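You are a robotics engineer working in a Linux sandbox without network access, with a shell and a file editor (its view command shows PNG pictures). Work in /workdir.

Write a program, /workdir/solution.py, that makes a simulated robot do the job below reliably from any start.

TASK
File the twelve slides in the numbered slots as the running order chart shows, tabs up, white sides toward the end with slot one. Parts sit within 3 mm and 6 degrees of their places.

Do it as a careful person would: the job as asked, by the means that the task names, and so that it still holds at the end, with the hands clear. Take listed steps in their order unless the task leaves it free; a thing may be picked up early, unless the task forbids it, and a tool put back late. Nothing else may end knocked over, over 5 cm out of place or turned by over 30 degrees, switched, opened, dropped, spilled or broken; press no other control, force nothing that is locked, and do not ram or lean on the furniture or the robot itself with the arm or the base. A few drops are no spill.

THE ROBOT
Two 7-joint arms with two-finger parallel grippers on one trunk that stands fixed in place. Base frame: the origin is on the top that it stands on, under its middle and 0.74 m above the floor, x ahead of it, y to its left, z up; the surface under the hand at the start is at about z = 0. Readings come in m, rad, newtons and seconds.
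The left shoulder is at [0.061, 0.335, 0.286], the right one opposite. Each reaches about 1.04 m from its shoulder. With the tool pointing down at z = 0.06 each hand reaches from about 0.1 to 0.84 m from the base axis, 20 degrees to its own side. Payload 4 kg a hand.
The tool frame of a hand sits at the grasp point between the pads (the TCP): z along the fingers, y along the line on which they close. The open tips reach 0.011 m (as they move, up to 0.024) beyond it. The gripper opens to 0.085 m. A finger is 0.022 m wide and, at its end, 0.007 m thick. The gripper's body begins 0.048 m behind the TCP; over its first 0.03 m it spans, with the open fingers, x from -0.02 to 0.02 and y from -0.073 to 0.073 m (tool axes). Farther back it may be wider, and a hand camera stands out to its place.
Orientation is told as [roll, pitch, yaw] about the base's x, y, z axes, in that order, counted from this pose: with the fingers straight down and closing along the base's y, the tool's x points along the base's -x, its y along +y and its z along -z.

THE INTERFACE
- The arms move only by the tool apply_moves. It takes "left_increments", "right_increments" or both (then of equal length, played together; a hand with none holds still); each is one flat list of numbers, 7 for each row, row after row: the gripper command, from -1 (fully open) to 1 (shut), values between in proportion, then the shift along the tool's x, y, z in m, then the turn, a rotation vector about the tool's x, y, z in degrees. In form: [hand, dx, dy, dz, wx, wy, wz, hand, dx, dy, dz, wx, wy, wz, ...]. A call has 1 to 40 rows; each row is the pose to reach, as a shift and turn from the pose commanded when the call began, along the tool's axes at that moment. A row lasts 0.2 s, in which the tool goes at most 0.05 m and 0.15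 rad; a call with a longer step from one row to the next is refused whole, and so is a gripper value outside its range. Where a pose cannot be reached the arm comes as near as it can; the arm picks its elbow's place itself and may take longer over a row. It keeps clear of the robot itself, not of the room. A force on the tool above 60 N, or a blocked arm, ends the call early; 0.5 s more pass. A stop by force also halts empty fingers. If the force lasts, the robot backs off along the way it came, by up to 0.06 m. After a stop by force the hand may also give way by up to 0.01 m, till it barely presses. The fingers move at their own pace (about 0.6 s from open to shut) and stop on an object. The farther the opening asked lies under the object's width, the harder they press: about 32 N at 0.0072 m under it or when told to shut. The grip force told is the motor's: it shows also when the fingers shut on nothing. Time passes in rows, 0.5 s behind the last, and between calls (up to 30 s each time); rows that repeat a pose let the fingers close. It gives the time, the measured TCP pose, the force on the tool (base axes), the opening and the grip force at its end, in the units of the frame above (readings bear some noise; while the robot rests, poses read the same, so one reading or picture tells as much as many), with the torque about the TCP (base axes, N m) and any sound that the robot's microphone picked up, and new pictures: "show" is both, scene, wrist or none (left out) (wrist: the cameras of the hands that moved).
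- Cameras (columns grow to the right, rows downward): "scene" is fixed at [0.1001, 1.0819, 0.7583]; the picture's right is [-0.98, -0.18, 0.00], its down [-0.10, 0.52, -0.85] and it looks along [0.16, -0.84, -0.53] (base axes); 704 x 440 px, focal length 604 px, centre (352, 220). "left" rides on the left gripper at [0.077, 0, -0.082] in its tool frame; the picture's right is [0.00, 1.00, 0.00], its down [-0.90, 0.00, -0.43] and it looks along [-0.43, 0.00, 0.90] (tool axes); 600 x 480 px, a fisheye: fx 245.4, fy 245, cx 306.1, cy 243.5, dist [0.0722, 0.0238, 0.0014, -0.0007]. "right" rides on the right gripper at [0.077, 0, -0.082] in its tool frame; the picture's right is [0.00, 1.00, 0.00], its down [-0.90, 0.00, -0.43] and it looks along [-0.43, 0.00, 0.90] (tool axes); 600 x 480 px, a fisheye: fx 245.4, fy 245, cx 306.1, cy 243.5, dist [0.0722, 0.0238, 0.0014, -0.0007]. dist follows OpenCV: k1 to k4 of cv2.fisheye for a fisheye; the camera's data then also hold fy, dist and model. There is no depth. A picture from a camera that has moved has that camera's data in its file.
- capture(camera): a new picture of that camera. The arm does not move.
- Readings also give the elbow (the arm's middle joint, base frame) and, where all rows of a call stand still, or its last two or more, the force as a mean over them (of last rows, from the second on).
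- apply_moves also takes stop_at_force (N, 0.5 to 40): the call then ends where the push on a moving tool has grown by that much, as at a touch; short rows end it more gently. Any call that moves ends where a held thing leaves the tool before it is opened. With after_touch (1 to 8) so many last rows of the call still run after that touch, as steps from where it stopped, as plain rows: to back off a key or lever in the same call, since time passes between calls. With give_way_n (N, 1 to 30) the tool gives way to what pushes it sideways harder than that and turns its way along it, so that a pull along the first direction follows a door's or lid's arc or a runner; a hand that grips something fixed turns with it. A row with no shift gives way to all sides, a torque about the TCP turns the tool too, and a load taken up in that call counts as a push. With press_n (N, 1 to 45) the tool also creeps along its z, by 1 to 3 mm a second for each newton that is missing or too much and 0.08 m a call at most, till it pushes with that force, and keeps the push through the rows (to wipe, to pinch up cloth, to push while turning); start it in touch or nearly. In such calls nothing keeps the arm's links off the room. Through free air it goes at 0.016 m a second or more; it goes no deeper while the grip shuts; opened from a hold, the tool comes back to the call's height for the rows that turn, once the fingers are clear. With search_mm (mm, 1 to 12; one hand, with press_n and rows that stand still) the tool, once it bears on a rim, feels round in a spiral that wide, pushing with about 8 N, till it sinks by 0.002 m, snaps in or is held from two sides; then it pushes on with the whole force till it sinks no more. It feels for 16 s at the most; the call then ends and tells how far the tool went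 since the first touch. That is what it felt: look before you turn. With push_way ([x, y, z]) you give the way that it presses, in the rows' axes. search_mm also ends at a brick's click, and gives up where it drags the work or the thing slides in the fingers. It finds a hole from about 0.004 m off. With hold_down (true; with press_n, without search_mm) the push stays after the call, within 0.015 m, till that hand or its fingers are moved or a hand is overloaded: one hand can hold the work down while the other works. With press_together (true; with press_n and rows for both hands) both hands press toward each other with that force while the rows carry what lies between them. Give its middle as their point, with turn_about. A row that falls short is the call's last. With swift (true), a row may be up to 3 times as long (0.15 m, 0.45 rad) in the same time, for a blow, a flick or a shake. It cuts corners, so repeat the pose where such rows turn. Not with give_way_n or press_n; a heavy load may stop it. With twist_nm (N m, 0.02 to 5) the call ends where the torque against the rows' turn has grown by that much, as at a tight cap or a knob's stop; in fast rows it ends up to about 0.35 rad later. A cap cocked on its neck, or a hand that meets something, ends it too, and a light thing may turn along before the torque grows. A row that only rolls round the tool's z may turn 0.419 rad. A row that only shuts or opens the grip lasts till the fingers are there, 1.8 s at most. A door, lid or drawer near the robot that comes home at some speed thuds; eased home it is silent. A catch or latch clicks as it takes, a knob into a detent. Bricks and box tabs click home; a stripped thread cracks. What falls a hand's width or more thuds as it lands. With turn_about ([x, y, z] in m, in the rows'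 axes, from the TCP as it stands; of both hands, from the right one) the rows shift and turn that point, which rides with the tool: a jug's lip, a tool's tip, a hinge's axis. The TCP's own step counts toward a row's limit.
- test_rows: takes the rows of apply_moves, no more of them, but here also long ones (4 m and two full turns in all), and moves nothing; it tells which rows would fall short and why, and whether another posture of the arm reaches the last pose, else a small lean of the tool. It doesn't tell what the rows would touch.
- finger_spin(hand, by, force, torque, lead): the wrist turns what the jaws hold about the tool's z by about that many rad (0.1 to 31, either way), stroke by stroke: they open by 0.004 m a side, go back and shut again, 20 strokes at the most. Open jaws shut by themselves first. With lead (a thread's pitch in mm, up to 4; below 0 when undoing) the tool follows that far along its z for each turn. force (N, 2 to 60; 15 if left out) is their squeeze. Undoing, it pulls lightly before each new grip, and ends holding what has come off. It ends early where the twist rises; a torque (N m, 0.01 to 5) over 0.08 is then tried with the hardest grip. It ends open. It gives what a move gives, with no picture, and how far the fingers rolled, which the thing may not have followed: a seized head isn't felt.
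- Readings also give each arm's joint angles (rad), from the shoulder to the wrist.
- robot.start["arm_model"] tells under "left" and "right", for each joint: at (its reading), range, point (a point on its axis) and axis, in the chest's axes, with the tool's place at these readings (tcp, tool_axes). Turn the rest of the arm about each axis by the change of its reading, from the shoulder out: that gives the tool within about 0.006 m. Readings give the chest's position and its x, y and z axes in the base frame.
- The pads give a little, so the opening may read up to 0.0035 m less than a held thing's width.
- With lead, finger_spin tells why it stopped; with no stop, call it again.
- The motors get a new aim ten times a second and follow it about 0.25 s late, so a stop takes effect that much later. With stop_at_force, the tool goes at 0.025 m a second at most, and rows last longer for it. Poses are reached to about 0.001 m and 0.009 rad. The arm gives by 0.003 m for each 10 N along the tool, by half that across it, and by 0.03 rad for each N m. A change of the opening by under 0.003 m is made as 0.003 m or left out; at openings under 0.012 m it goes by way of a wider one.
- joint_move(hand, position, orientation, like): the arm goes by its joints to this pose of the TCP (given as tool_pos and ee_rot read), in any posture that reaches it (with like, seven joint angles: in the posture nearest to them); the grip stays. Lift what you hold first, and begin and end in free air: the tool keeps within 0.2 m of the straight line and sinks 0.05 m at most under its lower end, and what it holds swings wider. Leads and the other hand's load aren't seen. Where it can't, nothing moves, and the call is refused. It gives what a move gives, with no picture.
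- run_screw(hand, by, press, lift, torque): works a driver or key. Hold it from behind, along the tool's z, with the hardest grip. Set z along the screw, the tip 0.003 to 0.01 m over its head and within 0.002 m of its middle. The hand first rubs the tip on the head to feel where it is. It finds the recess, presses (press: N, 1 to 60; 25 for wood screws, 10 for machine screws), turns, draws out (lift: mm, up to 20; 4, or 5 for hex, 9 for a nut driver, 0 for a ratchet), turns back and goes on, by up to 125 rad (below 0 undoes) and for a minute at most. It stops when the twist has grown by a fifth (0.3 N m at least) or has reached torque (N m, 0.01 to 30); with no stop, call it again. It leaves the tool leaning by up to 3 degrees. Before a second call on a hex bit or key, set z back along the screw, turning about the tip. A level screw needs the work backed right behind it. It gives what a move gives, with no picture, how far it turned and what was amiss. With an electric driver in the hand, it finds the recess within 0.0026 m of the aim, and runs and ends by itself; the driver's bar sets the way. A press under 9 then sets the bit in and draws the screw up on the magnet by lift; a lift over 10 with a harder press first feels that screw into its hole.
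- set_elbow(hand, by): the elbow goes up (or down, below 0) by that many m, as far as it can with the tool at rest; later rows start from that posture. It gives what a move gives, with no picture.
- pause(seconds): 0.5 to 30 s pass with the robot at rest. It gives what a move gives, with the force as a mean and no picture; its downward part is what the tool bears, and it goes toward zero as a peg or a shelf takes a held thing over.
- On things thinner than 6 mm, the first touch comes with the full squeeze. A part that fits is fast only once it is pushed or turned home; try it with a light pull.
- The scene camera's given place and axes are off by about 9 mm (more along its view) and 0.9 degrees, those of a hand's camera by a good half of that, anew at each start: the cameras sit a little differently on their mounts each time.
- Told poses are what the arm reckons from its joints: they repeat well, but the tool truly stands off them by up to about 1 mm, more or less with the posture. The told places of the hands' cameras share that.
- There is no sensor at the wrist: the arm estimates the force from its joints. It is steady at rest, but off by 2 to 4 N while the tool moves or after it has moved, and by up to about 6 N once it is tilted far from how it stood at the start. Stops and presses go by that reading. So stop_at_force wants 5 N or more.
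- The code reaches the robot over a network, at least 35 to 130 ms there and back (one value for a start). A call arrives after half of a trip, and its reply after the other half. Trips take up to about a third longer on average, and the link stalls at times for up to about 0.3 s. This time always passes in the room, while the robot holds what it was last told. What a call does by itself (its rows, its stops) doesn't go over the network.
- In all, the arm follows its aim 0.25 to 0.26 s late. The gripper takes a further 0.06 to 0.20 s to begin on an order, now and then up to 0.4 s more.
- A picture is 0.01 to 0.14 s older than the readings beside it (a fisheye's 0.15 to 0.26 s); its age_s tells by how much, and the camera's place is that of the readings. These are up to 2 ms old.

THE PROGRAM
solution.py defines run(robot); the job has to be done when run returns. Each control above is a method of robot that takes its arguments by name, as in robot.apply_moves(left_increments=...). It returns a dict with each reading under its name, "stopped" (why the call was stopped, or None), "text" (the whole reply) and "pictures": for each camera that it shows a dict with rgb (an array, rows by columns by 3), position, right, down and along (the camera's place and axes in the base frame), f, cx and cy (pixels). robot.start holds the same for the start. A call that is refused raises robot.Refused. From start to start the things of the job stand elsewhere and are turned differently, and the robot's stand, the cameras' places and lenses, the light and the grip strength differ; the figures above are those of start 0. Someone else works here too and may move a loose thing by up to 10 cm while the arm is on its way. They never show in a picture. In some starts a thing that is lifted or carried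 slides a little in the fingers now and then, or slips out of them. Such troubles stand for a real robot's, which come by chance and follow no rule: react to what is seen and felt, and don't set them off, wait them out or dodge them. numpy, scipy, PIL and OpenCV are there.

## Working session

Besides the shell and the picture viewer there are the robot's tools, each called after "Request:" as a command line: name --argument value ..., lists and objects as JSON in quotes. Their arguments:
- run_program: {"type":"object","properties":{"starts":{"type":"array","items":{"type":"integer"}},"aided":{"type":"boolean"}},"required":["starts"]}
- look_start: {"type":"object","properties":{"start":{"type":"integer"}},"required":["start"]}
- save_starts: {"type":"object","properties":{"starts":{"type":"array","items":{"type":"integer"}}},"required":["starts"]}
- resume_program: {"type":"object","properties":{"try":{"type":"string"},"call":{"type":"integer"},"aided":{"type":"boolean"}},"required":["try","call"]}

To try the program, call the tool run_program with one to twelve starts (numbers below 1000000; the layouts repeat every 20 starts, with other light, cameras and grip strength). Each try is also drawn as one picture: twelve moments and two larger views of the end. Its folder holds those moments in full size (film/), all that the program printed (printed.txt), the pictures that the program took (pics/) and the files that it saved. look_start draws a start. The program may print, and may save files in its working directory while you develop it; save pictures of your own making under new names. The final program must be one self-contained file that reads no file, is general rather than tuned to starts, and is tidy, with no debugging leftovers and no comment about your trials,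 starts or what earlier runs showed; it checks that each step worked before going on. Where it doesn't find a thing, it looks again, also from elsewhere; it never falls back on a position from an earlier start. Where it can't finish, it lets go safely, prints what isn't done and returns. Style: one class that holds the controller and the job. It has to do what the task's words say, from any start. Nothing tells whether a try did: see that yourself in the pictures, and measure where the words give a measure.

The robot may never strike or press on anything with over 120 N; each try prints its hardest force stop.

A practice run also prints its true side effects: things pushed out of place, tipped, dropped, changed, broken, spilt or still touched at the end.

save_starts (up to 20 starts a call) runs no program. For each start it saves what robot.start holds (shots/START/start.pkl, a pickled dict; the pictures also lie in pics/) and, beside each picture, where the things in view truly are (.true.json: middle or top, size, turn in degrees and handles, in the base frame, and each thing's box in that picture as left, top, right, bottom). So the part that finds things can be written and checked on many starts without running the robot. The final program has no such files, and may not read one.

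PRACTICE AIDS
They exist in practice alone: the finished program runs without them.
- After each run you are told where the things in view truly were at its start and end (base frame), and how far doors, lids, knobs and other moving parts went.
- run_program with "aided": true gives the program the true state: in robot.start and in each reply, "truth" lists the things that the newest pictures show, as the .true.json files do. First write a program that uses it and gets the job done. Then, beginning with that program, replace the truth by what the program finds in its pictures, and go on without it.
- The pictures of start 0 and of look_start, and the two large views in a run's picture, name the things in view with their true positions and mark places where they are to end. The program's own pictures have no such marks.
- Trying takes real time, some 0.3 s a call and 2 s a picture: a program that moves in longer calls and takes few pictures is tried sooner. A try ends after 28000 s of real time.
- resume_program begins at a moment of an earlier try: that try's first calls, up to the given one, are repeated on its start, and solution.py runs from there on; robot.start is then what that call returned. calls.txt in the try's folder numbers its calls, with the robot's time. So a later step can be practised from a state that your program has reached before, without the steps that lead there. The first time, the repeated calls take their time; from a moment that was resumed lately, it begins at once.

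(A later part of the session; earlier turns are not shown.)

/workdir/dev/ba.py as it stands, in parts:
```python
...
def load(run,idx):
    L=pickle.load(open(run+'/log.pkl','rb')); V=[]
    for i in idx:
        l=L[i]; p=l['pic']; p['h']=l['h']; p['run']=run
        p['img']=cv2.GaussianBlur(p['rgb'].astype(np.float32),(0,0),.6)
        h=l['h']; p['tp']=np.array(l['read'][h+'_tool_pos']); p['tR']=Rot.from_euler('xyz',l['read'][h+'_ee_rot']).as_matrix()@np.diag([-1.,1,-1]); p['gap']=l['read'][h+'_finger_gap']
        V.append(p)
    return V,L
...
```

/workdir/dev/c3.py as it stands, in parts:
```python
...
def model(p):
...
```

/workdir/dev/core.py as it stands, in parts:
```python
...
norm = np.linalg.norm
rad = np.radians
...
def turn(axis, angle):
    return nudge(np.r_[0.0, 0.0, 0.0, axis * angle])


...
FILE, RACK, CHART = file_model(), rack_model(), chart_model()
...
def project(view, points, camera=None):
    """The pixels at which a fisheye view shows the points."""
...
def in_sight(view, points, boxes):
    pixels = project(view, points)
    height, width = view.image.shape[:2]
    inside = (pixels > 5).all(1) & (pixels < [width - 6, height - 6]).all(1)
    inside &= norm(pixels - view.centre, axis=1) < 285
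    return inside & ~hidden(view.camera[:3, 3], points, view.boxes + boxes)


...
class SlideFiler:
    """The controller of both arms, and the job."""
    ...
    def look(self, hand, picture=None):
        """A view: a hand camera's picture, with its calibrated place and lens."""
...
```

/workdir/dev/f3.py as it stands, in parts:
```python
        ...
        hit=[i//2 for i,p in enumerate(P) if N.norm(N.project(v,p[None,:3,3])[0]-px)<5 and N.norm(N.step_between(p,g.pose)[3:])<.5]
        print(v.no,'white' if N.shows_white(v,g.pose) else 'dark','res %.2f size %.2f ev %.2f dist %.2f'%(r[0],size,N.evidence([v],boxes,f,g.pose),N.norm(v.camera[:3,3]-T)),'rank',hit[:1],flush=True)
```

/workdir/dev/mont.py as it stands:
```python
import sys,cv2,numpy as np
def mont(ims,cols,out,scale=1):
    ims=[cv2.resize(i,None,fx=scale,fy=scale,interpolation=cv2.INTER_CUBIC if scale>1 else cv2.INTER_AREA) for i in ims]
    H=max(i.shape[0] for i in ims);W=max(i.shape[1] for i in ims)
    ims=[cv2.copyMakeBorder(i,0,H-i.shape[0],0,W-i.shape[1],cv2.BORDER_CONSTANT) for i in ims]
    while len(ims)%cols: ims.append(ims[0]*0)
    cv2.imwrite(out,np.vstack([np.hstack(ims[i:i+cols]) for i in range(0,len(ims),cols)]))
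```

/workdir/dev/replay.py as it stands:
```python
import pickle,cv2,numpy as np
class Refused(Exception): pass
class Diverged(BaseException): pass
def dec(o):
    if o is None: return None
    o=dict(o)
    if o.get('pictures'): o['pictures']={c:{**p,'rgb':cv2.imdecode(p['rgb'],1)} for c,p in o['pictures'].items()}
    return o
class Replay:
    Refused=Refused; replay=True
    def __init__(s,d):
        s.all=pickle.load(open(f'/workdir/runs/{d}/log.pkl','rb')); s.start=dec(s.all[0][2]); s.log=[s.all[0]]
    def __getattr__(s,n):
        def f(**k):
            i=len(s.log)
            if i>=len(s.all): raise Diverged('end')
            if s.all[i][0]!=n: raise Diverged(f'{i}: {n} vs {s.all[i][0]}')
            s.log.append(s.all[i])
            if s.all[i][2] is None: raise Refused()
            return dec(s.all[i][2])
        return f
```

Request:
run_program --starts '[208,209,210,211,212,213,214,215,216,217,218,219]'

```text
start 208: the program ran to its end; ended at 526 s after 340 calls; force stops 0; side effects: none; picture: runs/035_start208/film.png
truly, at the start (base frame, m): slide file middle [0.064, 0.151, 0.019], turned 81.0 degrees; lightning slide middle [0.13, -0.119, 0.031], turned -82.0 degrees; rainbow slide middle [0.277, 0.157, 0.031], turned -110.0 degrees; sunset slide middle [0.194, -0.11, 0.055], turned -82.0 degrees; moon slide middle [0.365, 0.213, 0.055], turned -110.0 degrees; lighthouse slide middle [0.332, 0.311, 0.031], turned -110.0 degrees; mountain slide middle [0.182, -0.029, 0.055], turned -82.0 degrees; oak slide middle [0.337, 0.135, 0.055], turned -110.0 degrees; sailboat slide middle [0.205, -0.191, 0.055], turned -82.0 degrees; dunes slide middle [0.304, 0.234, 0.031], turned -110.0 degrees; barn slide middle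 [0.118, -0.038, 0.031], turned -82.0 degrees; bridge slide middle [0.392, 0.29, 0.055], turned -110.0 degrees; sunflower slide middle [0.142, -0.2, 0.031], turned -82.0 degrees; running order chart middle [0.564, 0.074, 0.133], turned -94.0 degrees; viewing rack middle [0.335, 0.223, 0.02], turned -110.0 degrees; magnifying glass middle [0.57, 0.49, 0.009], turned -70.0 degrees
truly, at the end (base frame, m): slide file middle [0.064, 0.151, 0.019], turned 81.0 degrees; lightning slide middle [0.043, 0.086, 0.031], turned -9.0 degrees; rainbow slide middle [0.044, 0.094, 0.031], turned -9.0 degrees; sunset slide middle [0.046, 0.103, 0.031], turned -9.0 degrees; moon slide middle [0.047, 0.112, 0.031], turned -9.0 degrees; lighthouse slide middle [0.048, 0.121, 0.031], turned -9.0 degrees; mountain slide middle [0.049, 0.13, 0.031], turned -9.0 degrees; oak slide middle [0.051, 0.139, 0.031], turned -9.0 degrees; sailboat slide middle [0.053, 0.148, 0.031], turned -9.0 degrees; dunes slide middle [0.053, 0.157, 0.031], turned -9.0 degrees; barn slide middle [0.055, 0.166, 0.031], turned -9.0 degrees; bridge slide middle [0.057, 0.175, 0.031], turned -9.0 degrees; sunflower slide middle [0.058, 0.184, 0.031], turned -9.0 degrees
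All twelve slides are filed.

start 209: the program ran to its end; ended at 488 s after 315 calls; force stops 0; side effects: none; picture: runs/035_start209/film.png
truly, at the start (base frame, m): slide file middle [0.224, -0.23, 0.019], turned 137.0 degrees; lightning slide middle [0.395, -0.152, 0.031], turned -94.0 degrees; rainbow slide middle [0.291, 0.228, 0.031], turned -66.0 degrees; sunset slide middle [0.459, -0.156, 0.055], turned -94.0 degrees; moon slide middle [0.317, 0.329, 0.055], turned -66.0 degrees; lighthouse slide middle [0.225, 0.378, 0.031], turned -66.0 degrees; mountain slide middle [0.464, -0.074, 0.055], turned -94.0 degrees; oak slide middle [0.35, 0.254, 0.055], turned -66.0 degrees; sailboat slide middle [0.454, -0.238, 0.055], turned -94.0 degrees; dunes slide middle [0.258, 0.303, 0.031], turned -66.0 degrees; barn slide middle [0.4, -0.07, 0.031], turned -94.0 degrees; bridge slide middle [0.283, 0.404, 0.055], turned -66.0 degrees; sunflower slide middle [0.39, -0.234, 0.031], turned -94.0 degrees; running order chart middle [0.653, 0.012, 0.133], turned -81.0 degrees; viewing rack middle [0.427, -0.154, 0.02], turned -94.0 degrees; pen pot middle [0.69, -0.5, 0.049], turned -90.0 degrees
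truly, at the end (base frame, m): slide file middle [0.224, -0.23, 0.019], turned 137.0 degrees; lightning slide middle [0.266, -0.284, 0.031], turned 47.0 degrees; rainbow slide middle [0.259, -0.278, 0.031], turned 47.0 degrees; sunset slide middle [0.252, -0.272, 0.031], turned 47.0 degrees; moon slide middle [0.246, -0.266, 0.031], turned 47.0 degrees; lighthouse slide middle [0.239, -0.259, 0.031], turned 47.0 degrees; mountain slide middle [0.233, -0.254, 0.031], turned 47.0 degrees; oak slide middle [0.226, -0.248, 0.031], turned 47.0 degrees; sailboat slide middle [0.22, -0.241, 0.031], turned 47.0 degrees; dunes slide middle [0.213, -0.235, 0.031], turned 47.0 degrees; barn slide middle [0.206, -0.228, 0.031], turned 47.0 degrees; bridge slide middle [0.2, -0.223, 0.031], turned 47.0 degrees; sunflower slide middle [0.193, -0.216, 0.031], turned 47.0 degrees; viewing rack middle [0.287, 0.316, 0.02], turned -66.0 degrees
All twelve slides are filed.

start 210: the program ran to its end; ended at 515 s after 333 calls; force stops 0; side effects: none; picture: runs/035_start210/film.png
truly, at the start (base frame, m): slide file middle [0.212, 0.001, 0.019], turned 19.0 degrees; lightning slide middle [0.282, -0.327, 0.031], turned -55.0 degrees; rainbow slide middle [0.24, 0.216, 0.031], turned -112.0 degrees; sunset slide middle [0.335, -0.29, 0.055], turned -55.0 degrees; moon slide middle [0.33, 0.267, 0.055], turned -112.0 degrees; lighthouse slide middle [0.302, 0.368, 0.031], turned -112.0 degrees; mountain slide middle [0.289, -0.223, 0.055], turned -55.0 degrees; oak slide middle [0.299, 0.192, 0.055], turned -112.0 degrees; sailboat slide middle [0.382, -0.358, 0.055], turned -55.0 degrees; dunes slide middle [0.271, 0.292, 0.031], turned -112.0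 degrees; barn slide middle [0.236, -0.259, 0.031], turned -55.0 degrees; bridge slide middle [0.361, 0.343, 0.055], turned -112.0 degrees; sunflower slide middle [0.329, -0.394, 0.031], turned -55.0 degrees; running order chart middle [0.631, -0.117, 0.133], turned -80.0 degrees; viewing rack middle [0.309, -0.308, 0.02], turned -55.0 degrees; viewing rack middle [0.3, 0.28, 0.02], turned -112.0 degrees
truly, at the end (base frame, m): slide file middle [0.212, 0.001, 0.019], turned 19.0 degrees; lightning slide middle [0.144, -0.011, 0.031], turned -71.0 degrees; rainbow slide middle [0.153, -0.008, 0.031], turned -71.0 degrees; sunset slide middle [0.161, -0.005, 0.031], turned -71.0 degrees; moon slide middle [0.17, -0.002, 0.031], turned -71.0 degrees; lighthouse slide middle [0.179, 0.001, 0.031], turned -71.0 degrees; mountain slide middle [0.187, 0.004, 0.031], turned -71.0 degrees; oak slide middle [0.195, 0.008, 0.031], turned -71.0 degrees; sailboat slide middle [0.203, 0.01, 0.031], turned -71.0 degrees; dunes slide middle [0.212, 0.013, 0.031], turned -71.0 degrees; barn slide middle [0.221, 0.017, 0.031], turned -71.0 degrees; bridge slide middle [0.23, 0.019, 0.031], turned -71.0 degrees; sunflower slide middle [0.238, 0.021, 0.031], turned -71.0 degrees
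All twelve slides are filed.

start 211: the program ran to its end; ended at 420 s after 311 calls; force stops 0; side effects: none; picture: runs/035_start211/film.png
truly, at the start (base frame, m): slide file middle [0.206, -0.095, 0.019], turned -30.0 degrees; lightning slide middle [0.317, -0.307, 0.031], turned -114.0 degrees; rainbow slide middle [0.284, 0.078, 0.031], turned -61.0 degrees; sunset slide middle [0.376, -0.333, 0.055], turned -114.0 degrees; moon slide middle [0.3, 0.181, 0.055], turned -61.0 degrees; lighthouse slide middle [0.205, 0.222, 0.031], turned -61.0 degrees; mountain slide middle [0.408, -0.258, 0.055], turned -114.0 degrees; oak slide middle [0.34, 0.109, 0.055], turned -61.0 degrees; sailboat slide middle [0.343, -0.408, 0.055], turned -114.0 degrees; dunes slide middle [0.244, 0.15, 0.031], turned -61.0 degrees; barn slide middle [0.35, -0.232, 0.031], turned -114.0 degrees; bridge slide middle [0.261, 0.253, 0.055], turned -61.0 degrees; sunflower slide middle [0.284, -0.383, 0.031], turned -114.0 degrees; running order chart middle [0.567, -0.037, 0.133], turned -87.0 degrees; viewing rack middle [0.272, 0.166, 0.02], turned -61.0 degrees; pen pot middle [0.59, -0.55, 0.049], turned -90.0 degrees
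truly, at the end (base frame, m): slide file middle [0.206, -0.095, 0.019], turned -29.0 degrees; lightning slide middle [0.153, -0.052, 0.031], turned -120.0 degrees; rainbow slide middle [0.16, -0.057, 0.031], turned -119.0 degrees; sunset slide middle [0.169, -0.061, 0.031], turned -119.0 degrees; moon slide middle [0.176, -0.066, 0.031], turned -119.0 degrees; lighthouse slide middle [0.184, -0.07, 0.031], turned -119.0 degrees; mountain slide middle [0.192, -0.075, 0.031], turned -119.0 degrees; oak slide middle [0.199, -0.079, 0.031], turned -119.0 degrees; sailboat slide middle [0.207, -0.083, 0.031], turned -119.0 degrees; dunes slide middle [0.216, -0.088, 0.031], turned -119.0 degrees; barn slide middle [0.223, -0.092, 0.031], turned -119.0 degrees; bridge slide middle [0.231, -0.097, 0.031], turned -119.0 degrees; sunflower slide middle [0.239, -0.101, 0.031], turned -119.0 degrees; pen pot middle [0.59, -0.55, 0.049], turned -90.0 degrees
All twelve slides are filed.

start 212: the program ran to its end; ended at 497 s after 332 calls; force stops 0; side effects: none; picture: runs/035_start212/film.png
truly, at the start (base frame, m): slide file middle [0.416, -0.011, 0.019], turned 34.0 degrees; lightning slide middle [0.351, -0.26, 0.031], turned -116.0 degrees; rainbow slide middle [0.285, 0.249, 0.031], turned -53.0 degrees; sunset slide middle [0.409, -0.288, 0.055], turned -116.0 degrees; moon slide middle [0.287, 0.353, 0.055], turned -53.0 degrees; lighthouse slide middle [0.187, 0.38, 0.031], turned -53.0 degrees; mountain slide middle [0.445, -0.215, 0.055], turned -116.0 degrees; oak slide middle [0.336, 0.287, 0.055], turned -53.0 degrees; sailboat slide middle [0.372, -0.362, 0.055], turned -116.0 degrees; dunes slide middle [0.236, 0.315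, 0.031], turned -53.0 degrees; barn slide middle [0.388, -0.186, 0.031], turned -116.0 degrees; bridge slide middle [0.238, 0.418, 0.055], turned -53.0 degrees; sunflower slide middle [0.315, -0.333, 0.031], turned -116.0 degrees; running order chart middle [0.671, 0.034, 0.133], turned -91.0 degrees; viewing rack middle [0.38, -0.274, 0.02], turned -116.0 degrees; pen pot middle [0.69, -0.5, 0.049], turned -90.0 degrees
truly, at the end (base frame, m): slide file middle [0.417, -0.011, 0.019], turned 34.0 degrees; lightning slide middle [0.354, -0.039, 0.031], turned -56.0 degrees; rainbow slide middle [0.362, -0.034, 0.031], turned -56.0 degrees; sunset slide middle [0.369, -0.029, 0.031], turned -56.0 degrees; moon slide middle [0.377, -0.024, 0.031], turned -56.0 degrees; lighthouse slide middle [0.384, -0.019, 0.031], turned -56.0 degrees; mountain slide middle [0.392, -0.014, 0.031], turned -56.0 degrees; oak slide middle [0.399, -0.01, 0.031], turned -56.0 degrees; sailboat slide middle [0.407, -0.004, 0.031], turned -56.0 degrees; dunes slide middle [0.415, 0.001, 0.031], turned -56.0 degrees; barn slide middle [0.422, 0.006, 0.031], turned -56.0 degrees; bridge slide middle [0.429, 0.01, 0.031], turned -56.0 degrees; sunflower slide middle [0.436, 0.016, 0.031], turned -56.0 degrees; viewing rack middle [0.262, 0.334, 0.02], turned -53.0 degrees
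All twelve slides are filed.

start 213: the program ran to its end; ended at 537 s after 324 calls; force stops 0; side effects: none; picture: runs/035_start213/film.png
truly, at the start (base frame, m): slide file middle [0.232, 0.003, 0.019], turned 99.0 degrees; lightning slide middle [0.247, -0.318, 0.031], turned -118.0 degrees; rainbow slide middle [0.324, 0.215, 0.031], turned -97.0 degrees; sunset slide middle [0.304, -0.348, 0.055], turned -118.0 degrees; moon slide middle [0.398, 0.289, 0.055], turned -97.0 degrees; lighthouse slide middle [0.344, 0.378, 0.031], turned -97.0 degrees; mountain slide middle [0.342, -0.276, 0.055], turned -118.0 degrees; oak slide middle [0.388, 0.208, 0.055], turned -97.0 degrees; sailboat slide middle [0.265, -0.42, 0.055], turned -118.0 degrees; dunes slide middle [0.334, 0.297, 0.031], turned -97.0 degrees; barn slide middle [0.286, -0.245, 0.031], turned -118.0 degrees; bridge slide middle [0.407, 0.371, 0.055], turned -97.0 degrees; sunflower slide middle [0.209, -0.39, 0.031], turned -118.0 degrees; pen pot middle [0.69, -0.5, 0.049], turned -90.0 degrees; running order chart middle [0.622, -0.014, 0.133], turned -87.0 degrees; viewing rack middle [0.276, -0.333, 0.02], turned -118.0 degrees
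truly, at the end (base frame, m): slide file middle [0.232, 0.003, 0.019], turned 99.0 degrees; lightning slide middle [0.232, -0.066, 0.031], turned 9.0 degrees; rainbow slide middle [0.23, -0.057, 0.031], turned 9.0 degrees; sunset slide middle [0.229, -0.048, 0.031], turned 9.0 degrees; moon slide middle [0.227, -0.04, 0.031], turned 9.0 degrees; lighthouse slide middle [0.226, -0.03, 0.031], turned 9.0 degrees; mountain slide middle [0.225, -0.021, 0.031], turned 9.0 degrees; oak slide middle [0.223, -0.013, 0.031], turned 9.0 degrees; sailboat slide middle [0.221, -0.004, 0.031], turned 9.0 degrees; dunes slide middle [0.221, 0.005, 0.031], turned 9.0 degrees; barn slide middle [0.219, 0.014, 0.031], turned 9.0 degrees; bridge slide middle [0.218, 0.023, 0.031], turned 9.0 degrees; viewing rack middle [0.275, -0.333, 0.02], turned -118.0 degrees
All twelve slides are filed.

start 214: the program ran to its end; ended at 454 s after 316 calls; force stops 0; side effects: none; picture: runs/035_start214/film.png
truly, at the start (base frame, m): slide file middle [0.179, -0.009, 0.019], turned -75.0 degrees; lightning slide middle [0.307, -0.043, 0.031], turned -81.0 degrees; rainbow slide middle [0.276, 0.317, 0.031], turned -62.0 degrees; sunset slide middle [0.37, -0.033, 0.055], turned -81.0 degrees; moon slide middle [0.293, 0.419, 0.055], turned -62.0 degrees; lighthouse slide middle [0.198, 0.461, 0.031], turned -62.0 degrees; mountain slide middle [0.357, 0.048, 0.055], turned -81.0 degrees; oak slide middle [0.332, 0.347, 0.055], turned -62.0 degrees; sailboat slide middle [0.383, -0.114, 0.055], turned -81.0 degrees; dunes slide middle [0.237, 0.389, 0.031], turned -62.0 degrees; barn slide middle [0.294, 0.038, 0.031], turned -81.0 degrees; bridge slide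 middle [0.254, 0.492, 0.055], turned -62.0 degrees; sunflower slide middle [0.32, -0.124, 0.031], turned -81.0 degrees; viewing rack middle [0.339, -0.038, 0.02], turned -81.0 degrees; running order chart middle [0.617, 0.117, 0.133], turned -87.0 degrees; magnifying glass middle [0.62, 0.54, 0.009], turned -70.0 degrees
truly, at the end (base frame, m): slide file middle [0.178, -0.009, 0.019], turned -75.0 degrees; lightning slide middle [0.172, 0.059, 0.031], turned -166.0 degrees; rainbow slide middle [0.174, 0.05, 0.031], turned -165.0 degrees; sunset slide middle [0.176, 0.042, 0.031], turned -166.0 degrees; moon slide middle [0.178, 0.033, 0.031], turned -165.0 degrees; lighthouse slide middle [0.181, 0.025, 0.031], turned -165.0 degrees; mountain slide middle [0.183, 0.016, 0.031], turned -165.0 degrees; oak slide middle [0.185, 0.007, 0.031], turned -165.0 degrees; sailboat slide middle [0.188, -0.002, 0.031], turned -165.0 degrees; dunes slide middle [0.19, -0.011, 0.031], turned -165.0 degrees; barn slide middle [0.192, -0.019, 0.031], turned -165.0 degrees; bridge slide middle [0.195, -0.028, 0.031], turned -165.0 degrees; sunflower slide middle [0.197, -0.036, 0.031], turned -165.0 degrees; viewing rack middle [0.265, 0.404, 0.02], turned -62.0 degrees
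All twelve slides are filed.

start 215: the program ran to its end; ended at 519 s after 327 calls; force stops 0; side effects: none; picture: runs/035_start215/film.png
truly, at the start (base frame, m): slide file middle [0.261, 0.053, 0.019], turned 101.0 degrees; lightning slide middle [0.212, -0.189, 0.031], turned -116.0 degrees; rainbow slide middle [0.266, 0.201, 0.031], turned -91.0 degrees; sunset slide middle [0.269, -0.217, 0.055], turned -116.0 degrees; moon slide middle [0.332, 0.282, 0.055], turned -91.0 degrees; lighthouse slide middle [0.27, 0.365, 0.031], turned -91.0 degrees; mountain slide middle [0.305, -0.144, 0.055], turned -116.0 degrees; oak slide middle [0.33, 0.2, 0.055], turned -91.0 degrees; sailboat slide middle [0.233, -0.291, 0.055], turned -116.0 degrees; dunes slide middle [0.268, 0.283, 0.031], turned -91.0 degrees; barn slide middle [0.248, -0.115, 0.031], turned -116.0 degrees; bridge slide middle [0.334, 0.364, 0.055], turned -91.0 degrees; sunflower slide middle [0.176, -0.263, 0.031], turned -116.0 degrees; running order chart middle [0.504, 0.143, 0.133], turned -90.0 degrees; pen pot middle [0.54, -0.4, 0.049], turned -90.0 degrees; viewing rack middle [0.3, 0.283, 0.02], turned -91.0 degrees
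truly, at the end (base frame, m): slide file middle [0.261, 0.053, 0.019], turned 101.0 degrees; lightning slide middle [0.262, -0.016, 0.031], turned 11.0 degrees; rainbow slide middle [0.261, -0.007, 0.031], turned 11.0 degrees; sunset slide middle [0.26, 0.002, 0.031], turned 11.0 degrees; moon slide middle [0.258, 0.011, 0.031], turned 11.0 degrees; lighthouse slide middle [0.256, 0.02, 0.031], turned 11.0 degrees; mountain slide middle [0.255, 0.029, 0.031], turned 11.0 degrees; oak slide middle [0.253, 0.037, 0.031], turned 11.0 degrees; sailboat slide middle [0.251, 0.046, 0.031], turned 11.0 degrees; dunes slide middle [0.249, 0.055, 0.031], turned 11.0 degrees; barn slide middle [0.247, 0.064, 0.031], turned 11.0 degrees; bridge slide middle [0.246, 0.072, 0.031], turned 11.0 degrees; sunflower slide middle [0.244, 0.082, 0.031], turned 11.0 degrees; magnifying glass middle [0.52, 0.54, 0.009], turned -70.0 degrees
All twelve slides are filed.

start 216: the program ran to its end; ended at 447 s after 315 calls; force stops 0; side effects: none; picture: runs/035_start216/film.png
truly, at the start (base frame, m): slide file middle [0.292, -0.009, 0.019], turned -1.0 degrees; lightning slide middle [0.397, -0.192, 0.031], turned -88.0 degrees; rainbow slide middle [0.401, 0.126, 0.031], turned -97.0 degrees; sunset slide middle [0.461, -0.19, 0.055], turned -88.0 degrees; moon slide middle [0.475, 0.2, 0.055], turned -97.0 degrees; lighthouse slide middle [0.421, 0.289, 0.031], turned -97.0 degrees; mountain slide middle [0.458, -0.108, 0.055], turned -88.0 degrees; oak slide middle [0.465, 0.118, 0.055], turned -97.0 degrees; sailboat slide middle [0.464, -0.272, 0.055], turned -88.0 degrees; dunes slide middle [0.411, 0.208, 0.031], turned -97.0 degrees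; barn slide middle [0.394, -0.11, 0.031], turned -88.0 degrees; bridge slide middle [0.485, 0.281, 0.055], turned -97.0 degrees; sunflower slide middle [0.4, -0.274, 0.031], turned -88.0 degrees; viewing rack middle [0.429, -0.191, 0.02], turned -88.0 degrees; pen pot middle [0.64, -0.45, 0.049], turned -90.0 degrees; viewing rack middle [0.443, 0.204, 0.02], turned -97.0 degrees
truly, at the end (base frame, m): slide file middle [0.292, -0.009, 0.019], turned -1.0 degrees; lightning slide middle [0.224, 0.003, 0.031], turned -91.0 degrees; rainbow slide middle [0.233, 0.003, 0.031], turned -91.0 degrees; sunset slide middle [0.242, 0.003, 0.031], turned -91.0 degrees; moon slide middle [0.251, 0.002, 0.031], turned -91.0 degrees; lighthouse slide middle [0.26, 0.002, 0.031], turned -91.0 degrees; mountain slide middle [0.269, 0.002, 0.031], turned -91.0 degrees; oak slide middle [0.278, 0.002, 0.031], turned -91.0 degrees; sailboat slide middle [0.287, 0.001, 0.031], turned -91.0 degrees; dunes slide middle [0.296, 0.001, 0.031], turned -91.0 degrees; barn slide middle [0.305, 0.001, 0.031], turned -91.0 degrees; bridge slide middle [0.314, 0.001, 0.031], turned -90.0 degrees; sunflower slide middle [0.323, 0.001, 0.031], turned -91.0 degrees
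All twelve slides are filed.

start 217: the program ran to its end; ended at 453 s after 316 calls; force stops 0; side effects: none; picture: runs/035_start217/film.png
truly, at the start (base frame, m): slide file middle [0.397, 0.005, 0.019], turned -28.0 degrees; lightning slide middle [0.387, -0.297, 0.031], turned -72.0 degrees; rainbow slide middle [0.266, 0.137, 0.031], turned -78.0 degrees; sunset slide middle [0.448, -0.277, 0.055], turned -72.0 degrees; moon slide middle [0.311, 0.231, 0.055], turned -78.0 degrees; lighthouse slide middle [0.232, 0.298, 0.031], turned -78.0 degrees; mountain slide middle [0.422, -0.199, 0.055], turned -72.0 degrees; oak slide middle [0.328, 0.151, 0.055], turned -78.0 degrees; sailboat slide middle [0.473, -0.355, 0.055], turned -72.0 degrees; dunes slide middle [0.249, 0.218, 0.031], turned -78.0 degrees; barn slide middle [0.362, -0.219, 0.031], turned -72.0 degrees; bridge slide middle [0.294, 0.311, 0.055], turned -78.0 degrees; sunflower slide middle [0.413, -0.375, 0.031], turned -72.0 degrees; running order chart middle [0.657, 0.014, 0.133], turned -97.0 degrees; viewing rack middle [0.418, -0.287, 0.02], turned -72.0 degrees; viewing rack middle [0.28, 0.224, 0.02], turned -78.0 degrees
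truly, at the end (base frame, m): slide file middle [0.397, 0.005, 0.019], turned -28.0 degrees; lightning slide middle [0.342, 0.047, 0.031], turned -118.0 degrees; rainbow slide middle [0.35, 0.043, 0.031], turned -118.0 degrees; moon slide middle [0.366, 0.034, 0.031], turned -118.0 degrees; lighthouse slide middle [0.374, 0.03, 0.031], turned -118.0 degrees; mountain slide middle [0.382, 0.025, 0.031], turned -118.0 degrees; oak slide middle [0.39, 0.022, 0.031], turned -118.0 degrees; dunes slide middle [0.407, 0.013, 0.031], turned -118.0 degrees; bridge slide middle [0.422, 0.005, 0.031], turned -118.0 degrees
All twelve slides are filed.

start 218: the program ran to its end; ended at 482 s after 314 calls; force stops 0; side effects: none; picture: runs/035_start218/film.png
truly, at the start (base frame, m): slide file middle [0.217, -0.029, 0.019], turned 75.0 degrees; lightning slide middle [0.185, -0.364, 0.031], turned -78.0 degrees; rainbow slide middle [0.375, 0.049, 0.031], turned -102.0 degrees; sunset slide middle [0.248, -0.351, 0.055], turned -78.0 degrees; moon slide middle [0.454, 0.116, 0.055], turned -102.0 degrees; lighthouse slide middle [0.409, 0.209, 0.031], turned -102.0 degrees; mountain slide middle [0.232, -0.271, 0.055], turned -78.0 degrees; oak slide middle [0.437, 0.035, 0.055], turned -102.0 degrees; sailboat slide middle [0.265, -0.432, 0.055], turned -78.0 degrees; dunes slide middle [0.392, 0.129, 0.031], turned -102.0 degrees; barn slide middle [0.169, -0.284, 0.031], turned -78.0 degrees; bridge slide middle [0.471, 0.196, 0.055], turned -102.0 degrees; sunflower slide middle [0.202, -0.444, 0.031], turned -78.0 degrees; running order chart middle [0.619, -0.05, 0.133], turned -90.0 degrees; viewing rack middle [0.217, -0.358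, 0.02], turned -78.0 degrees; viewing rack middle [0.423, 0.122, 0.02], turned -102.0 degrees
truly, at the end (base frame, m): slide file middle [0.217, -0.029, 0.019], turned 75.0 degrees; lightning slide middle [0.189, -0.091, 0.031], turned -15.0 degrees; rainbow slide middle [0.192, -0.083, 0.031], turned -15.0 degrees; sunset slide middle [0.194, -0.074, 0.031], turned -15.0 degrees; moon slide middle [0.196, -0.065, 0.031], turned -15.0 degrees; lighthouse slide middle [0.199, -0.057, 0.031], turned -15.0 degrees; mountain slide middle [0.2, -0.047, 0.031], turned -15.0 degrees; oak slide middle [0.203, -0.039, 0.031], turned -14.0 degrees; sailboat slide middle [0.205, -0.03, 0.031], turned -15.0 degrees; dunes slide middle [0.208, -0.021, 0.031], turned -15.0 degrees; barn slide middle [0.211, -0.013, 0.031], turned -15.0 degrees; sunflower slide middle [0.215, 0.005, 0.031], turned -15.0 degrees; viewing rack middle [0.217, -0.358, 0.02], turned -78.0 degrees
All twelve slides are filed.

start 219: the program ran to its end; ended at 494 s after 323 calls; force stops 0; side effects: none; picture: runs/035_start219/film.png
truly, at the start (base frame, m): slide file middle [0.273, 0.044, 0.019], turned 75.0 degrees; lightning slide middle [0.181, -0.215, 0.031], turned -67.0 degrees; rainbow slide middle [0.198, 0.196, 0.031], turned -78.0 degrees; sunset slide middle [0.24, -0.19, 0.055], turned -67.0 degrees; moon slide middle [0.243, 0.289, 0.055], turned -78.0 degrees; lighthouse slide middle [0.164, 0.357, 0.031], turned -78.0 degrees; mountain slide middle [0.208, -0.114, 0.055], turned -67.0 degrees; oak slide middle [0.26, 0.209, 0.055], turned -78.0 degrees; sailboat slide middle [0.272, -0.265, 0.055], turned -67.0 degrees; dunes slide middle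 [0.181, 0.276, 0.031], turned -78.0 degrees; barn slide middle [0.149, -0.139, 0.031], turned -67.0 degrees; bridge slide middle [0.227, 0.37, 0.055], turned -78.0 degrees; sunflower slide middle [0.213, -0.29, 0.031], turned -67.0 degrees; running order chart middle [0.591, 0.133, 0.133], turned -93.0 degrees; pen pot middle [0.64, -0.45, 0.049], turned -90.0 degrees; viewing rack middle [0.211, -0.202, 0.02], turned -67.0 degrees
truly, at the end (base frame, m): slide file middle [0.273, 0.044, 0.019], turned 75.0 degrees; lightning slide middle [0.245, -0.019, 0.031], turned -15.0 degrees; rainbow slide middle [0.248, -0.01, 0.031], turned -15.0 degrees; sunset slide middle [0.25, -0.001, 0.031], turned -15.0 degrees; moon slide middle [0.252, 0.007, 0.031], turned -15.0 degrees; lighthouse slide middle [0.254, 0.016, 0.031], turned -15.0 degrees; mountain slide middle [0.256, 0.025, 0.031], turned -15.0 degrees; oak slide middle [0.259, 0.033, 0.031], turned -15.0 degrees; sailboat slide middle [0.262, 0.042, 0.031], turned -15.0 degrees; dunes slide middle [0.264, 0.051, 0.031], turned -15.0 degrees; barn slide middle [0.266, 0.06, 0.031], turned -15.0 degrees; bridge slide middle [0.268, 0.068, 0.031], turned -15.0 degrees; sunflower slide middle [0.27, 0.077, 0.031], turned -15.0 degrees
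All twelve slides are filed.
```

View /workdir/runs/035_start217/film.png

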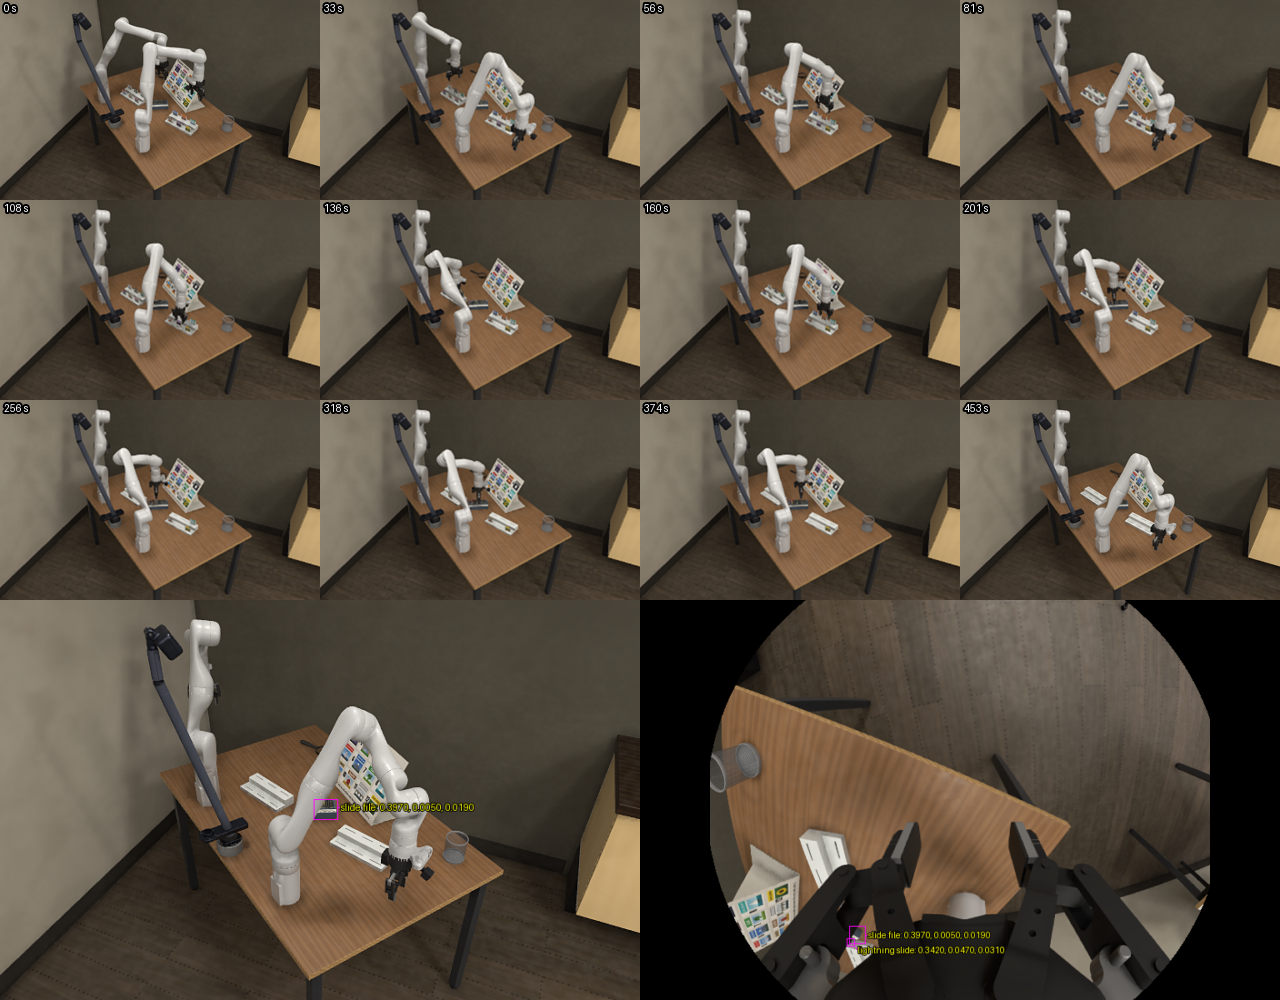

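```bash
cd /workdir/runs; for s in 213 217 218; do ls 035_start$s; ls 035_start$s/pics | tail -6; ls 035_start$s/film; done
```

```text
calls.txt
film
film.png
pics
printed.txt
solution.py
355_right.json
355_right.png
358_right.json
358_right.png
364_right.json
364_right.png
00_0s.png
01_34s.png
02_68s.png
03_90s.png
04_115s.png
05_149s.png
06_189s.png
07_239s.png
08_300s.png
09_355s.png
10_438s.png
11_537s.png
calls.txt
film
film.png
pics
printed.txt
solution.py
345_right.json
345_right.png
348_right.json
348_right.png
355_right.json
355_right.png
00_0s.png
01_33s.png
02_56s.png
03_81s.png
04_108s.png
05_136s.png
06_160s.png
07_201s.png
08_256s.png
09_318s.png
10_374s.png
11_453s.png
calls.txt
film
film.png
pics
printed.txt
solution.py
343_right.json
343_right.png
346_right.json
346_right.png
353_right.json
353_right.png
00_0s.png
01_32s.png
02_59s.png
03_89s.png
04_116s.png
05_144s.png
06_169s.png
07_210s.png
08_264s.png
09_332s.png
10_395s.png
11_482s.png
```

```bash
cd /workdir/runs; python3 -c "
import cv2,numpy as np
ims=[cv2.imread(p) for p in ['035_start213/pics/364_right.png','035_start217/pics/355_right.png','035_start218/pics/353_right.png']]
ims=[cv2.resize(i[120:440,140:470],None,fx=1.6,fy=1.6,interpolation=cv2.INTER_CUBIC) for i in ims]
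cv2.imwrite('/tmp/m.png',np.hstack(ims))"; for s in 208 209 210 211 212 213 214 215 216 217 218 219; do echo $s $(cat 035_start$s/printed.txt | tr '\n' ' ') $(grep -c -i "stop" 035_start$s/calls.txt); done; head -c 600 035_start213/calls.txt
```

```text
208 All twelve slides are filed. 0
209 All twelve slides are filed. 0
210 All twelve slides are filed. 0
211 All twelve slides are filed. 0
212 All twelve slides are filed. 0
213 All twelve slides are filed. 0
214 All twelve slides are filed. 0
215 All twelve slides are filed. 0
216 All twelve slides are filed. 0
217 All twelve slides are filed. 0
218 All twelve slides are filed. 0
219 All twelve slides are filed. 0
1 9.8 s apply_moves
2 9.9 s capture
3 11.2 s apply_moves
4 17.2 s apply_moves
5 17.4 s capture
6 28.1 s apply_moves
7 28.2 s test_rows
8 30.6 s apply_moves
9 30.8 s capture
10 30.9 s test_rows
11 34.4 s apply_moves
12 34.5 s capture
13 34.6 s test_rows
14 36.5 s apply_moves
15 36.6 s capture
16 36.8 s test_rows
17 42.8 s apply_moves
18 43.0 s capture
19 43.2 s test_rows
20 45.6 s apply_moves
21 45.7 s capture
22 52.6 s apply_moves
23 60.0 s joint_move
24 60.2 s test_rows
25 63.8 s apply_moves
26 64.0 s capture
27 64.1 s test_rows
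28 67.6 s apply_moves
29 67.7 s capture
30 67.9 s test_rows
31 6
```

View /tmp/m.png

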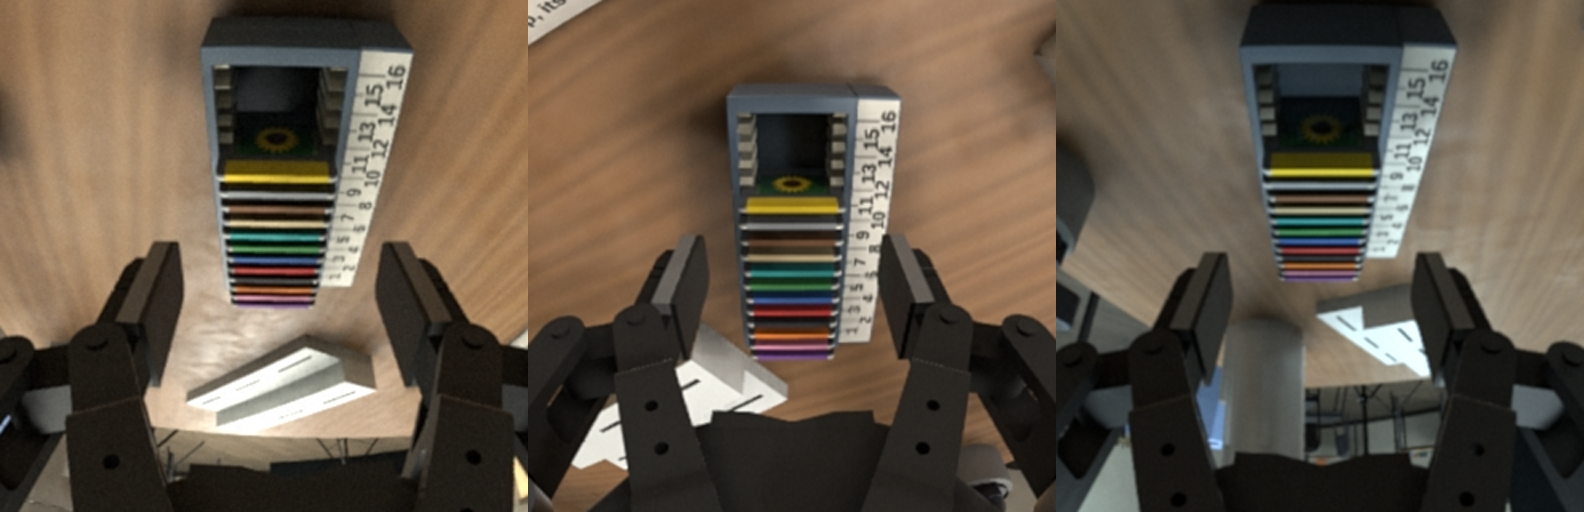

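```bash
cd /workdir/dev; cp ../solution.py old/final_035.py; cat pv.py | head -40; cat g7.py; cat rs.py; sed -n 60,115p ../runs/034_start10/calls.txt | grep capture | tr '\n' ';'; ls ../runs/034_start10
```

```text
import sys,pickle,cv2,numpy as np
from mont import mont
L=pickle.load(open(f'/workdir/runs/{sys.argv[1]}/log.pkl','rb')); full=sys.argv[2]=='full'; ims=[]
for n in map(int,sys.argv[2+full:]):
    p=list(L[n][2]['pictures'].values())[0]; im=cv2.imdecode(p['rgb'],1)[...,::-1].copy()
    if not full: im=cv2.resize(im[130:400,170:440],None,fx=2,fy=2,interpolation=cv2.INTER_CUBIC)
    cv2.putText(im,str(n),(5,20),0,.7,(0,255,255),2); ims.append(im)
mont(ims,3,'/tmp/m.png')
import pickle,cv2,numpy as np
from core import *
n,k,blob=pickle.load(open('cache/rs_032_start8_780.pkl','rb'))
j=SlideFiler.__new__(SlideFiler); vars(j).update(pickle.loads(blob))
for t in j.things: t.model=dict(file=FILE,rack=RACK,chart=CHART)[t.model.name]
L=pickle.load(open('/workdir/runs/032_start8/log.pkl','rb')); p=dict(L[775][2]['pictures']['left']); p['rgb']=cv2.imdecode(p['rgb'],1)
v=j.look('left',p); s=j.slides[k]
for slot in (11,12,13):
    j.note_put(s,Record(holder=j.file,slot=slot,facing=np.eye(4))); print('slot',slot+1,j.measure_seat(v,s)); j.note_loose(s,np.eye(4))
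# rs.py RUN call : snapshot the state at the recover that began last before this call; writes x_res.py
import sys,io,pickle,base64,zlib,contextlib,importlib.util,os,numpy as np
from replay import *
d,call=sys.argv[1],int(sys.argv[2]); c=f'cache/rs_{d}_{call}.pkl'
if not os.path.exists(c):
    sp=importlib.util.spec_from_file_location('m',f'/workdir/runs/{d}/solution.py'); S=importlib.util.module_from_spec(sp); sys.dont_write_bytecode=True; sp.loader.exec_module(S)
    r=Replay(d); old=S._Dev.recover; got=[]
    if hasattr(S,'_st'): pass
    def rec(s,slide):
        if len(r.log)-1<=call:
            st={k:v for k,v in vars(s).items() if k not in('robot','views')}; st['reading']={k:v for k,v in s.reading.items() if k!='pictures'}
            got[:]=[(len(r.log)-1,slide.number,pickle.dumps(st))]
        else: raise Diverged('done')
        nxt=[i for i in range(len(r.log),len(r.all)) if i>call]
        return old(s,slide)
    S._Dev.recover=rec
    with contextlib.redirect_stdout(io.StringIO()):
        try: S._Dev(r).run()
        except (Diverged,Exception) as e: print(repr(e),file=sys.stderr)
    pickle.dump(got[0],open(c,'wb'))
n,k,blob=pickle.load(open(c,'rb'))
open('x_res.py','w').write(f'''
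import base64, zlib
def run(robot):
    r = _Rec(robot); j = _Dev.__new__(_Dev); vars(j).update(_pk.loads(zlib.decompress(base64.b64decode({base64.b64encode(zlib.compress(blob))!r})))); j.robot = r
    for k in j.slides: vars(k).setdefault('attempts', getattr(k, 'failed', [])); vars(k).setdefault('lean', 0.0)
    j.body = MAST + [part for arm in j.arms.values() for part in carried(shift(*arm.shoulder), FOOT)]
    for t in j.things: t.model = dict(file=FILE, rack=RACK, chart=CHART)[t.model.name]
    try: j.file_slide(j.slides[{k}]); print('FILED')
    except Exception: print(_tb.format_exc()[-900:])
    finally: _pk.dump(r.log, open('log.pkl', 'wb')); print(' ' * 2500)
''')
print('resume',d,'call',n,'slide',k+1)
63 115.4 s capture;72 137.3 s capture;75 151.0 s capture;79 169.9 s capture;82 172.0 s capture;86 181.8 s capture;89 194.9 s capture;92 214.1 s capture;96 239.7 s capture;99 242.6 s capture;102 245.2 s capture;106 263.0 s capture;109 283.1 s capture;112 301.6 s capture;115 319.3 s capture;calls.txt
film
film.png
log.pkl
pics
printed.txt
solution.py
```

```bash
cd /workdir/dev; export OMP_NUM_THREADS=1 OPENBLAS_NUM_THREADS=1; python3 pv.py 034_start10 full 72 75 79 82 86 89; python3 -c "
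import cv2; i=cv2.imread('/tmp/m.png'); print(i.shape)"; (timeout 500 python3 rs.py 034_start10 80)
```

```text
(960, 1800, 3)
resume 034_start10 call 67 slide 1
```

View /tmp/m.png

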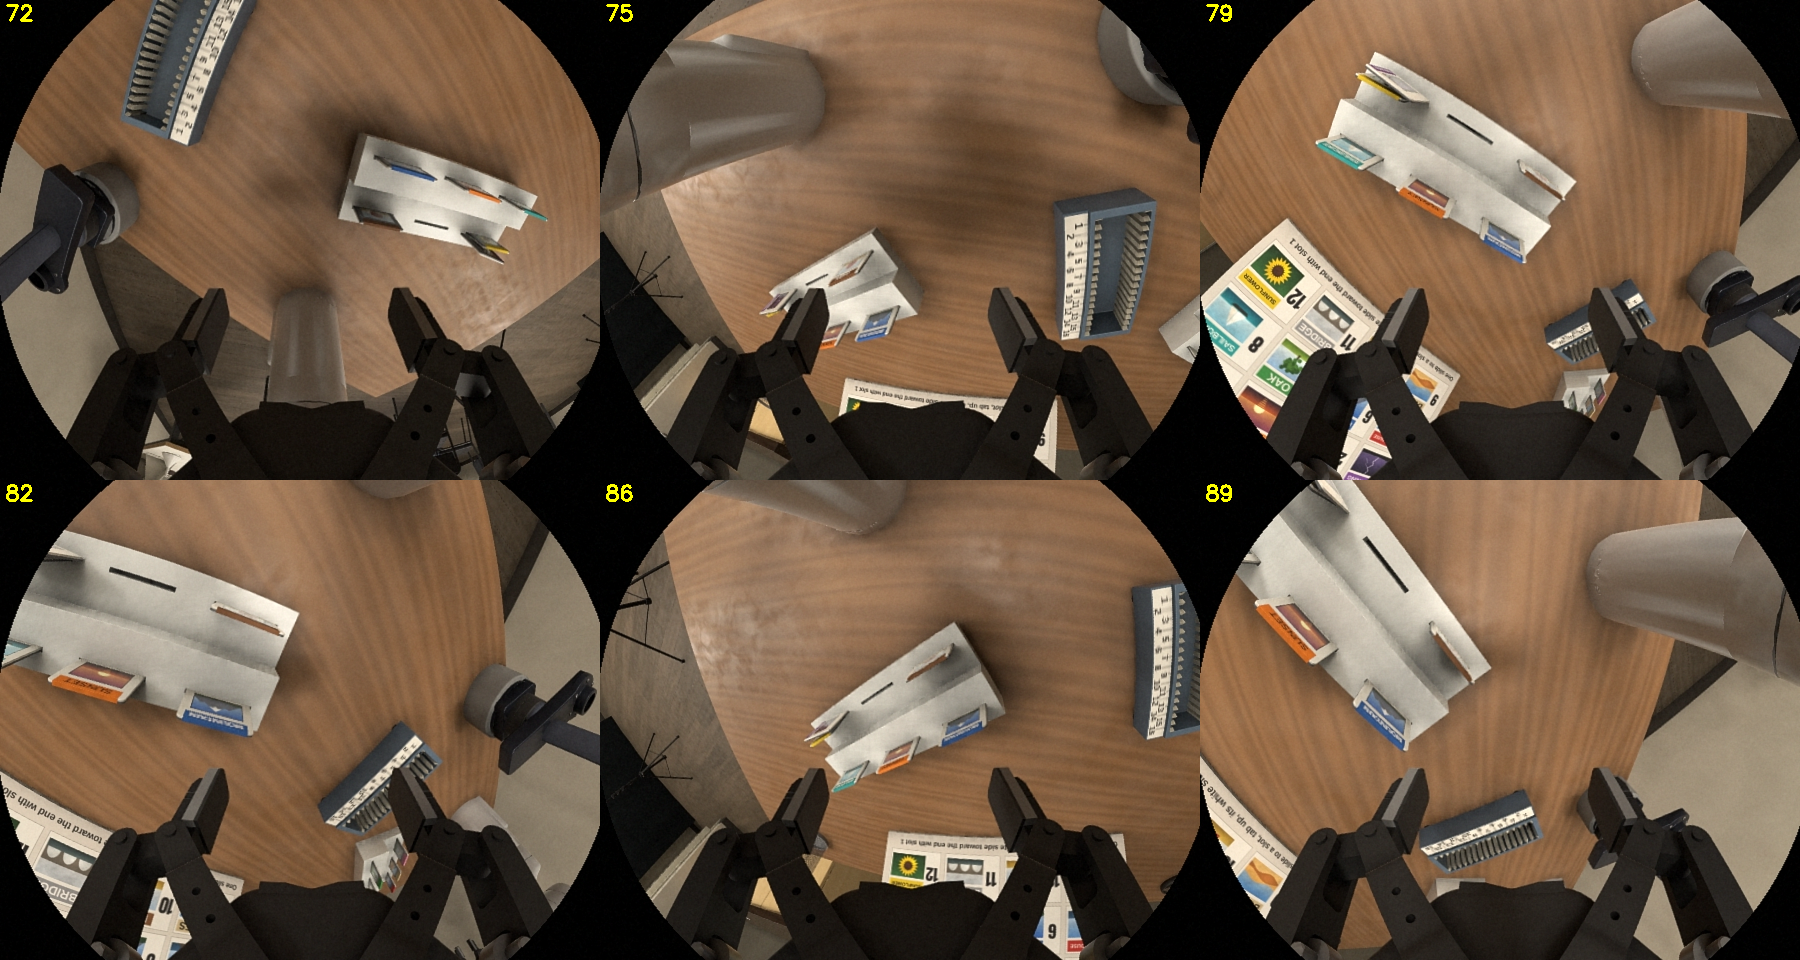

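```bash
cd /workdir/dev; export OMP_NUM_THREADS=1 OPENBLAS_NUM_THREADS=1; cat > g8.py <<'E'
import pickle,cv2,numpy as np,sys
from core import *
from mont import mont
n,k,blob=pickle.load(open('cache/rs_034_start10_80.pkl','rb'))
j=SlideFiler.__new__(SlideFiler); vars(j).update(pickle.loads(blob))
for t in j.things: t.model=dict(file=FILE,rack=RACK,chart=CHART)[t.model.name]
L=pickle.load(open('/workdir/runs/034_start10/log.pkl','rb')); s=j.slides[k]
print('lies',s.lies[:3,3].round(3), 'len',len(L))
P=np.array([.319,-.388,.041]); ims=[]
for i in range(n,len(L)):
    r=L[i][2]
    if not isinstance(r,dict) or not r.get('pictures'): continue
    if L[i][0]!='capture': continue
    hand=list(r['pictures'])[0]; p=dict(r['pictures'][hand]); p['rgb']=cv2.imdecode(p['rgb'],1); j.reading=r
    v=j.look(hand,p); px=project(v,P); d=v.camera[:3,3]-P
    nrm=turn(Z,rad(35))[:3,0]
    print(i,hand,'dist %.2f'%norm(d),'facing %.2f'%(d@nrm/norm(d)),px.round(),in_sight(v,P[None],[])[0])
    if in_sight(v,P[None],[])[0]:
        im=cv2.getRectSubPix(p['rgb'],(110,110),tuple(map(float,px)))[...,::-1]; im=cv2.resize(im,None,fx=2,fy=2,interpolation=cv2.INTER_CUBIC); cv2.putText(im,str(i),(5,20),0,.7,(0,255,255),2); ims.append(im)
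mont(ims,6,'/tmp/m.png')
E
python3 g8.py; grep -v "^ *$" ../runs/034_start10/printed.txt | tail -12 | cut -c1-200
```

```text
lies [ 0.214 -0.171  0.142] len 173
   SOUND ['heard: thud']
Slide 1 slipped out of the fingers; looking for it.
   joint_move left
   inspect #75 guess 1.14 [ 0.287 -0.223  0.055] -> 0.60 [ 0.285 -0.225  0.054] x [-0.6 -0.4 -0.7]
   inspect #92 guess 1.04 [ 0.14  -0.013  0.024] -> 1.06 [ 0.143 -0.011  0.025] x [-0.9 -0.3 -0.3]
   inspect #118 guess 1.05 [ 0.337 -0.185  0.09 ] -> 1.10 [ 0.324 -0.197  0.078] x [-0.7 -0.5  0.4]
   inspect #130 guess 1.14 [ 0.144 -0.012  0.024] -> 1.05 [ 0.144 -0.012  0.024] x [-0.9 -0.4 -0.3]
   joint_move left
   inspect #143 guess 1.00 [0.188 0.012 0.069] -> 0.85 [0.178 0.012 0.073] x [ 0.3  0.1 -0.9]
  FAIL 1 slide 1 could not be found call 172 true [0.319, -0.388, 0.041] yaw 27.0 tilt 90 z [0.016, 0.066]
The job is not done: slide 1 could not be found. Slides not filed: [1, 2, 3, 4, 5, 6, 7, 8, 9, 10, 11, 12].
  cpu 252.9 calls 173Traceback (most recent call last):
  File "/workdir/dev/g8.py", line 15, in <module>
    v=j.look(hand,p); px=project(v,P); d=v.camera[:3,3]-P
  File "/workdir/dev/core.py", line 1079, in look
    tool, told = self.tool(hand), self.told_camera(picture)
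                 ~~~~~~~~~^^^^^^
  File "/workdir/dev/core.py", line 871, in tool
    pose = shift(*self.reading[hand + "_tool_pos"])
                  ~~~~~~~~~~~~^^^^^^^^^^^^^^^^^^^^
KeyError: 'right_tool_pos'
```

View /tmp/m.png

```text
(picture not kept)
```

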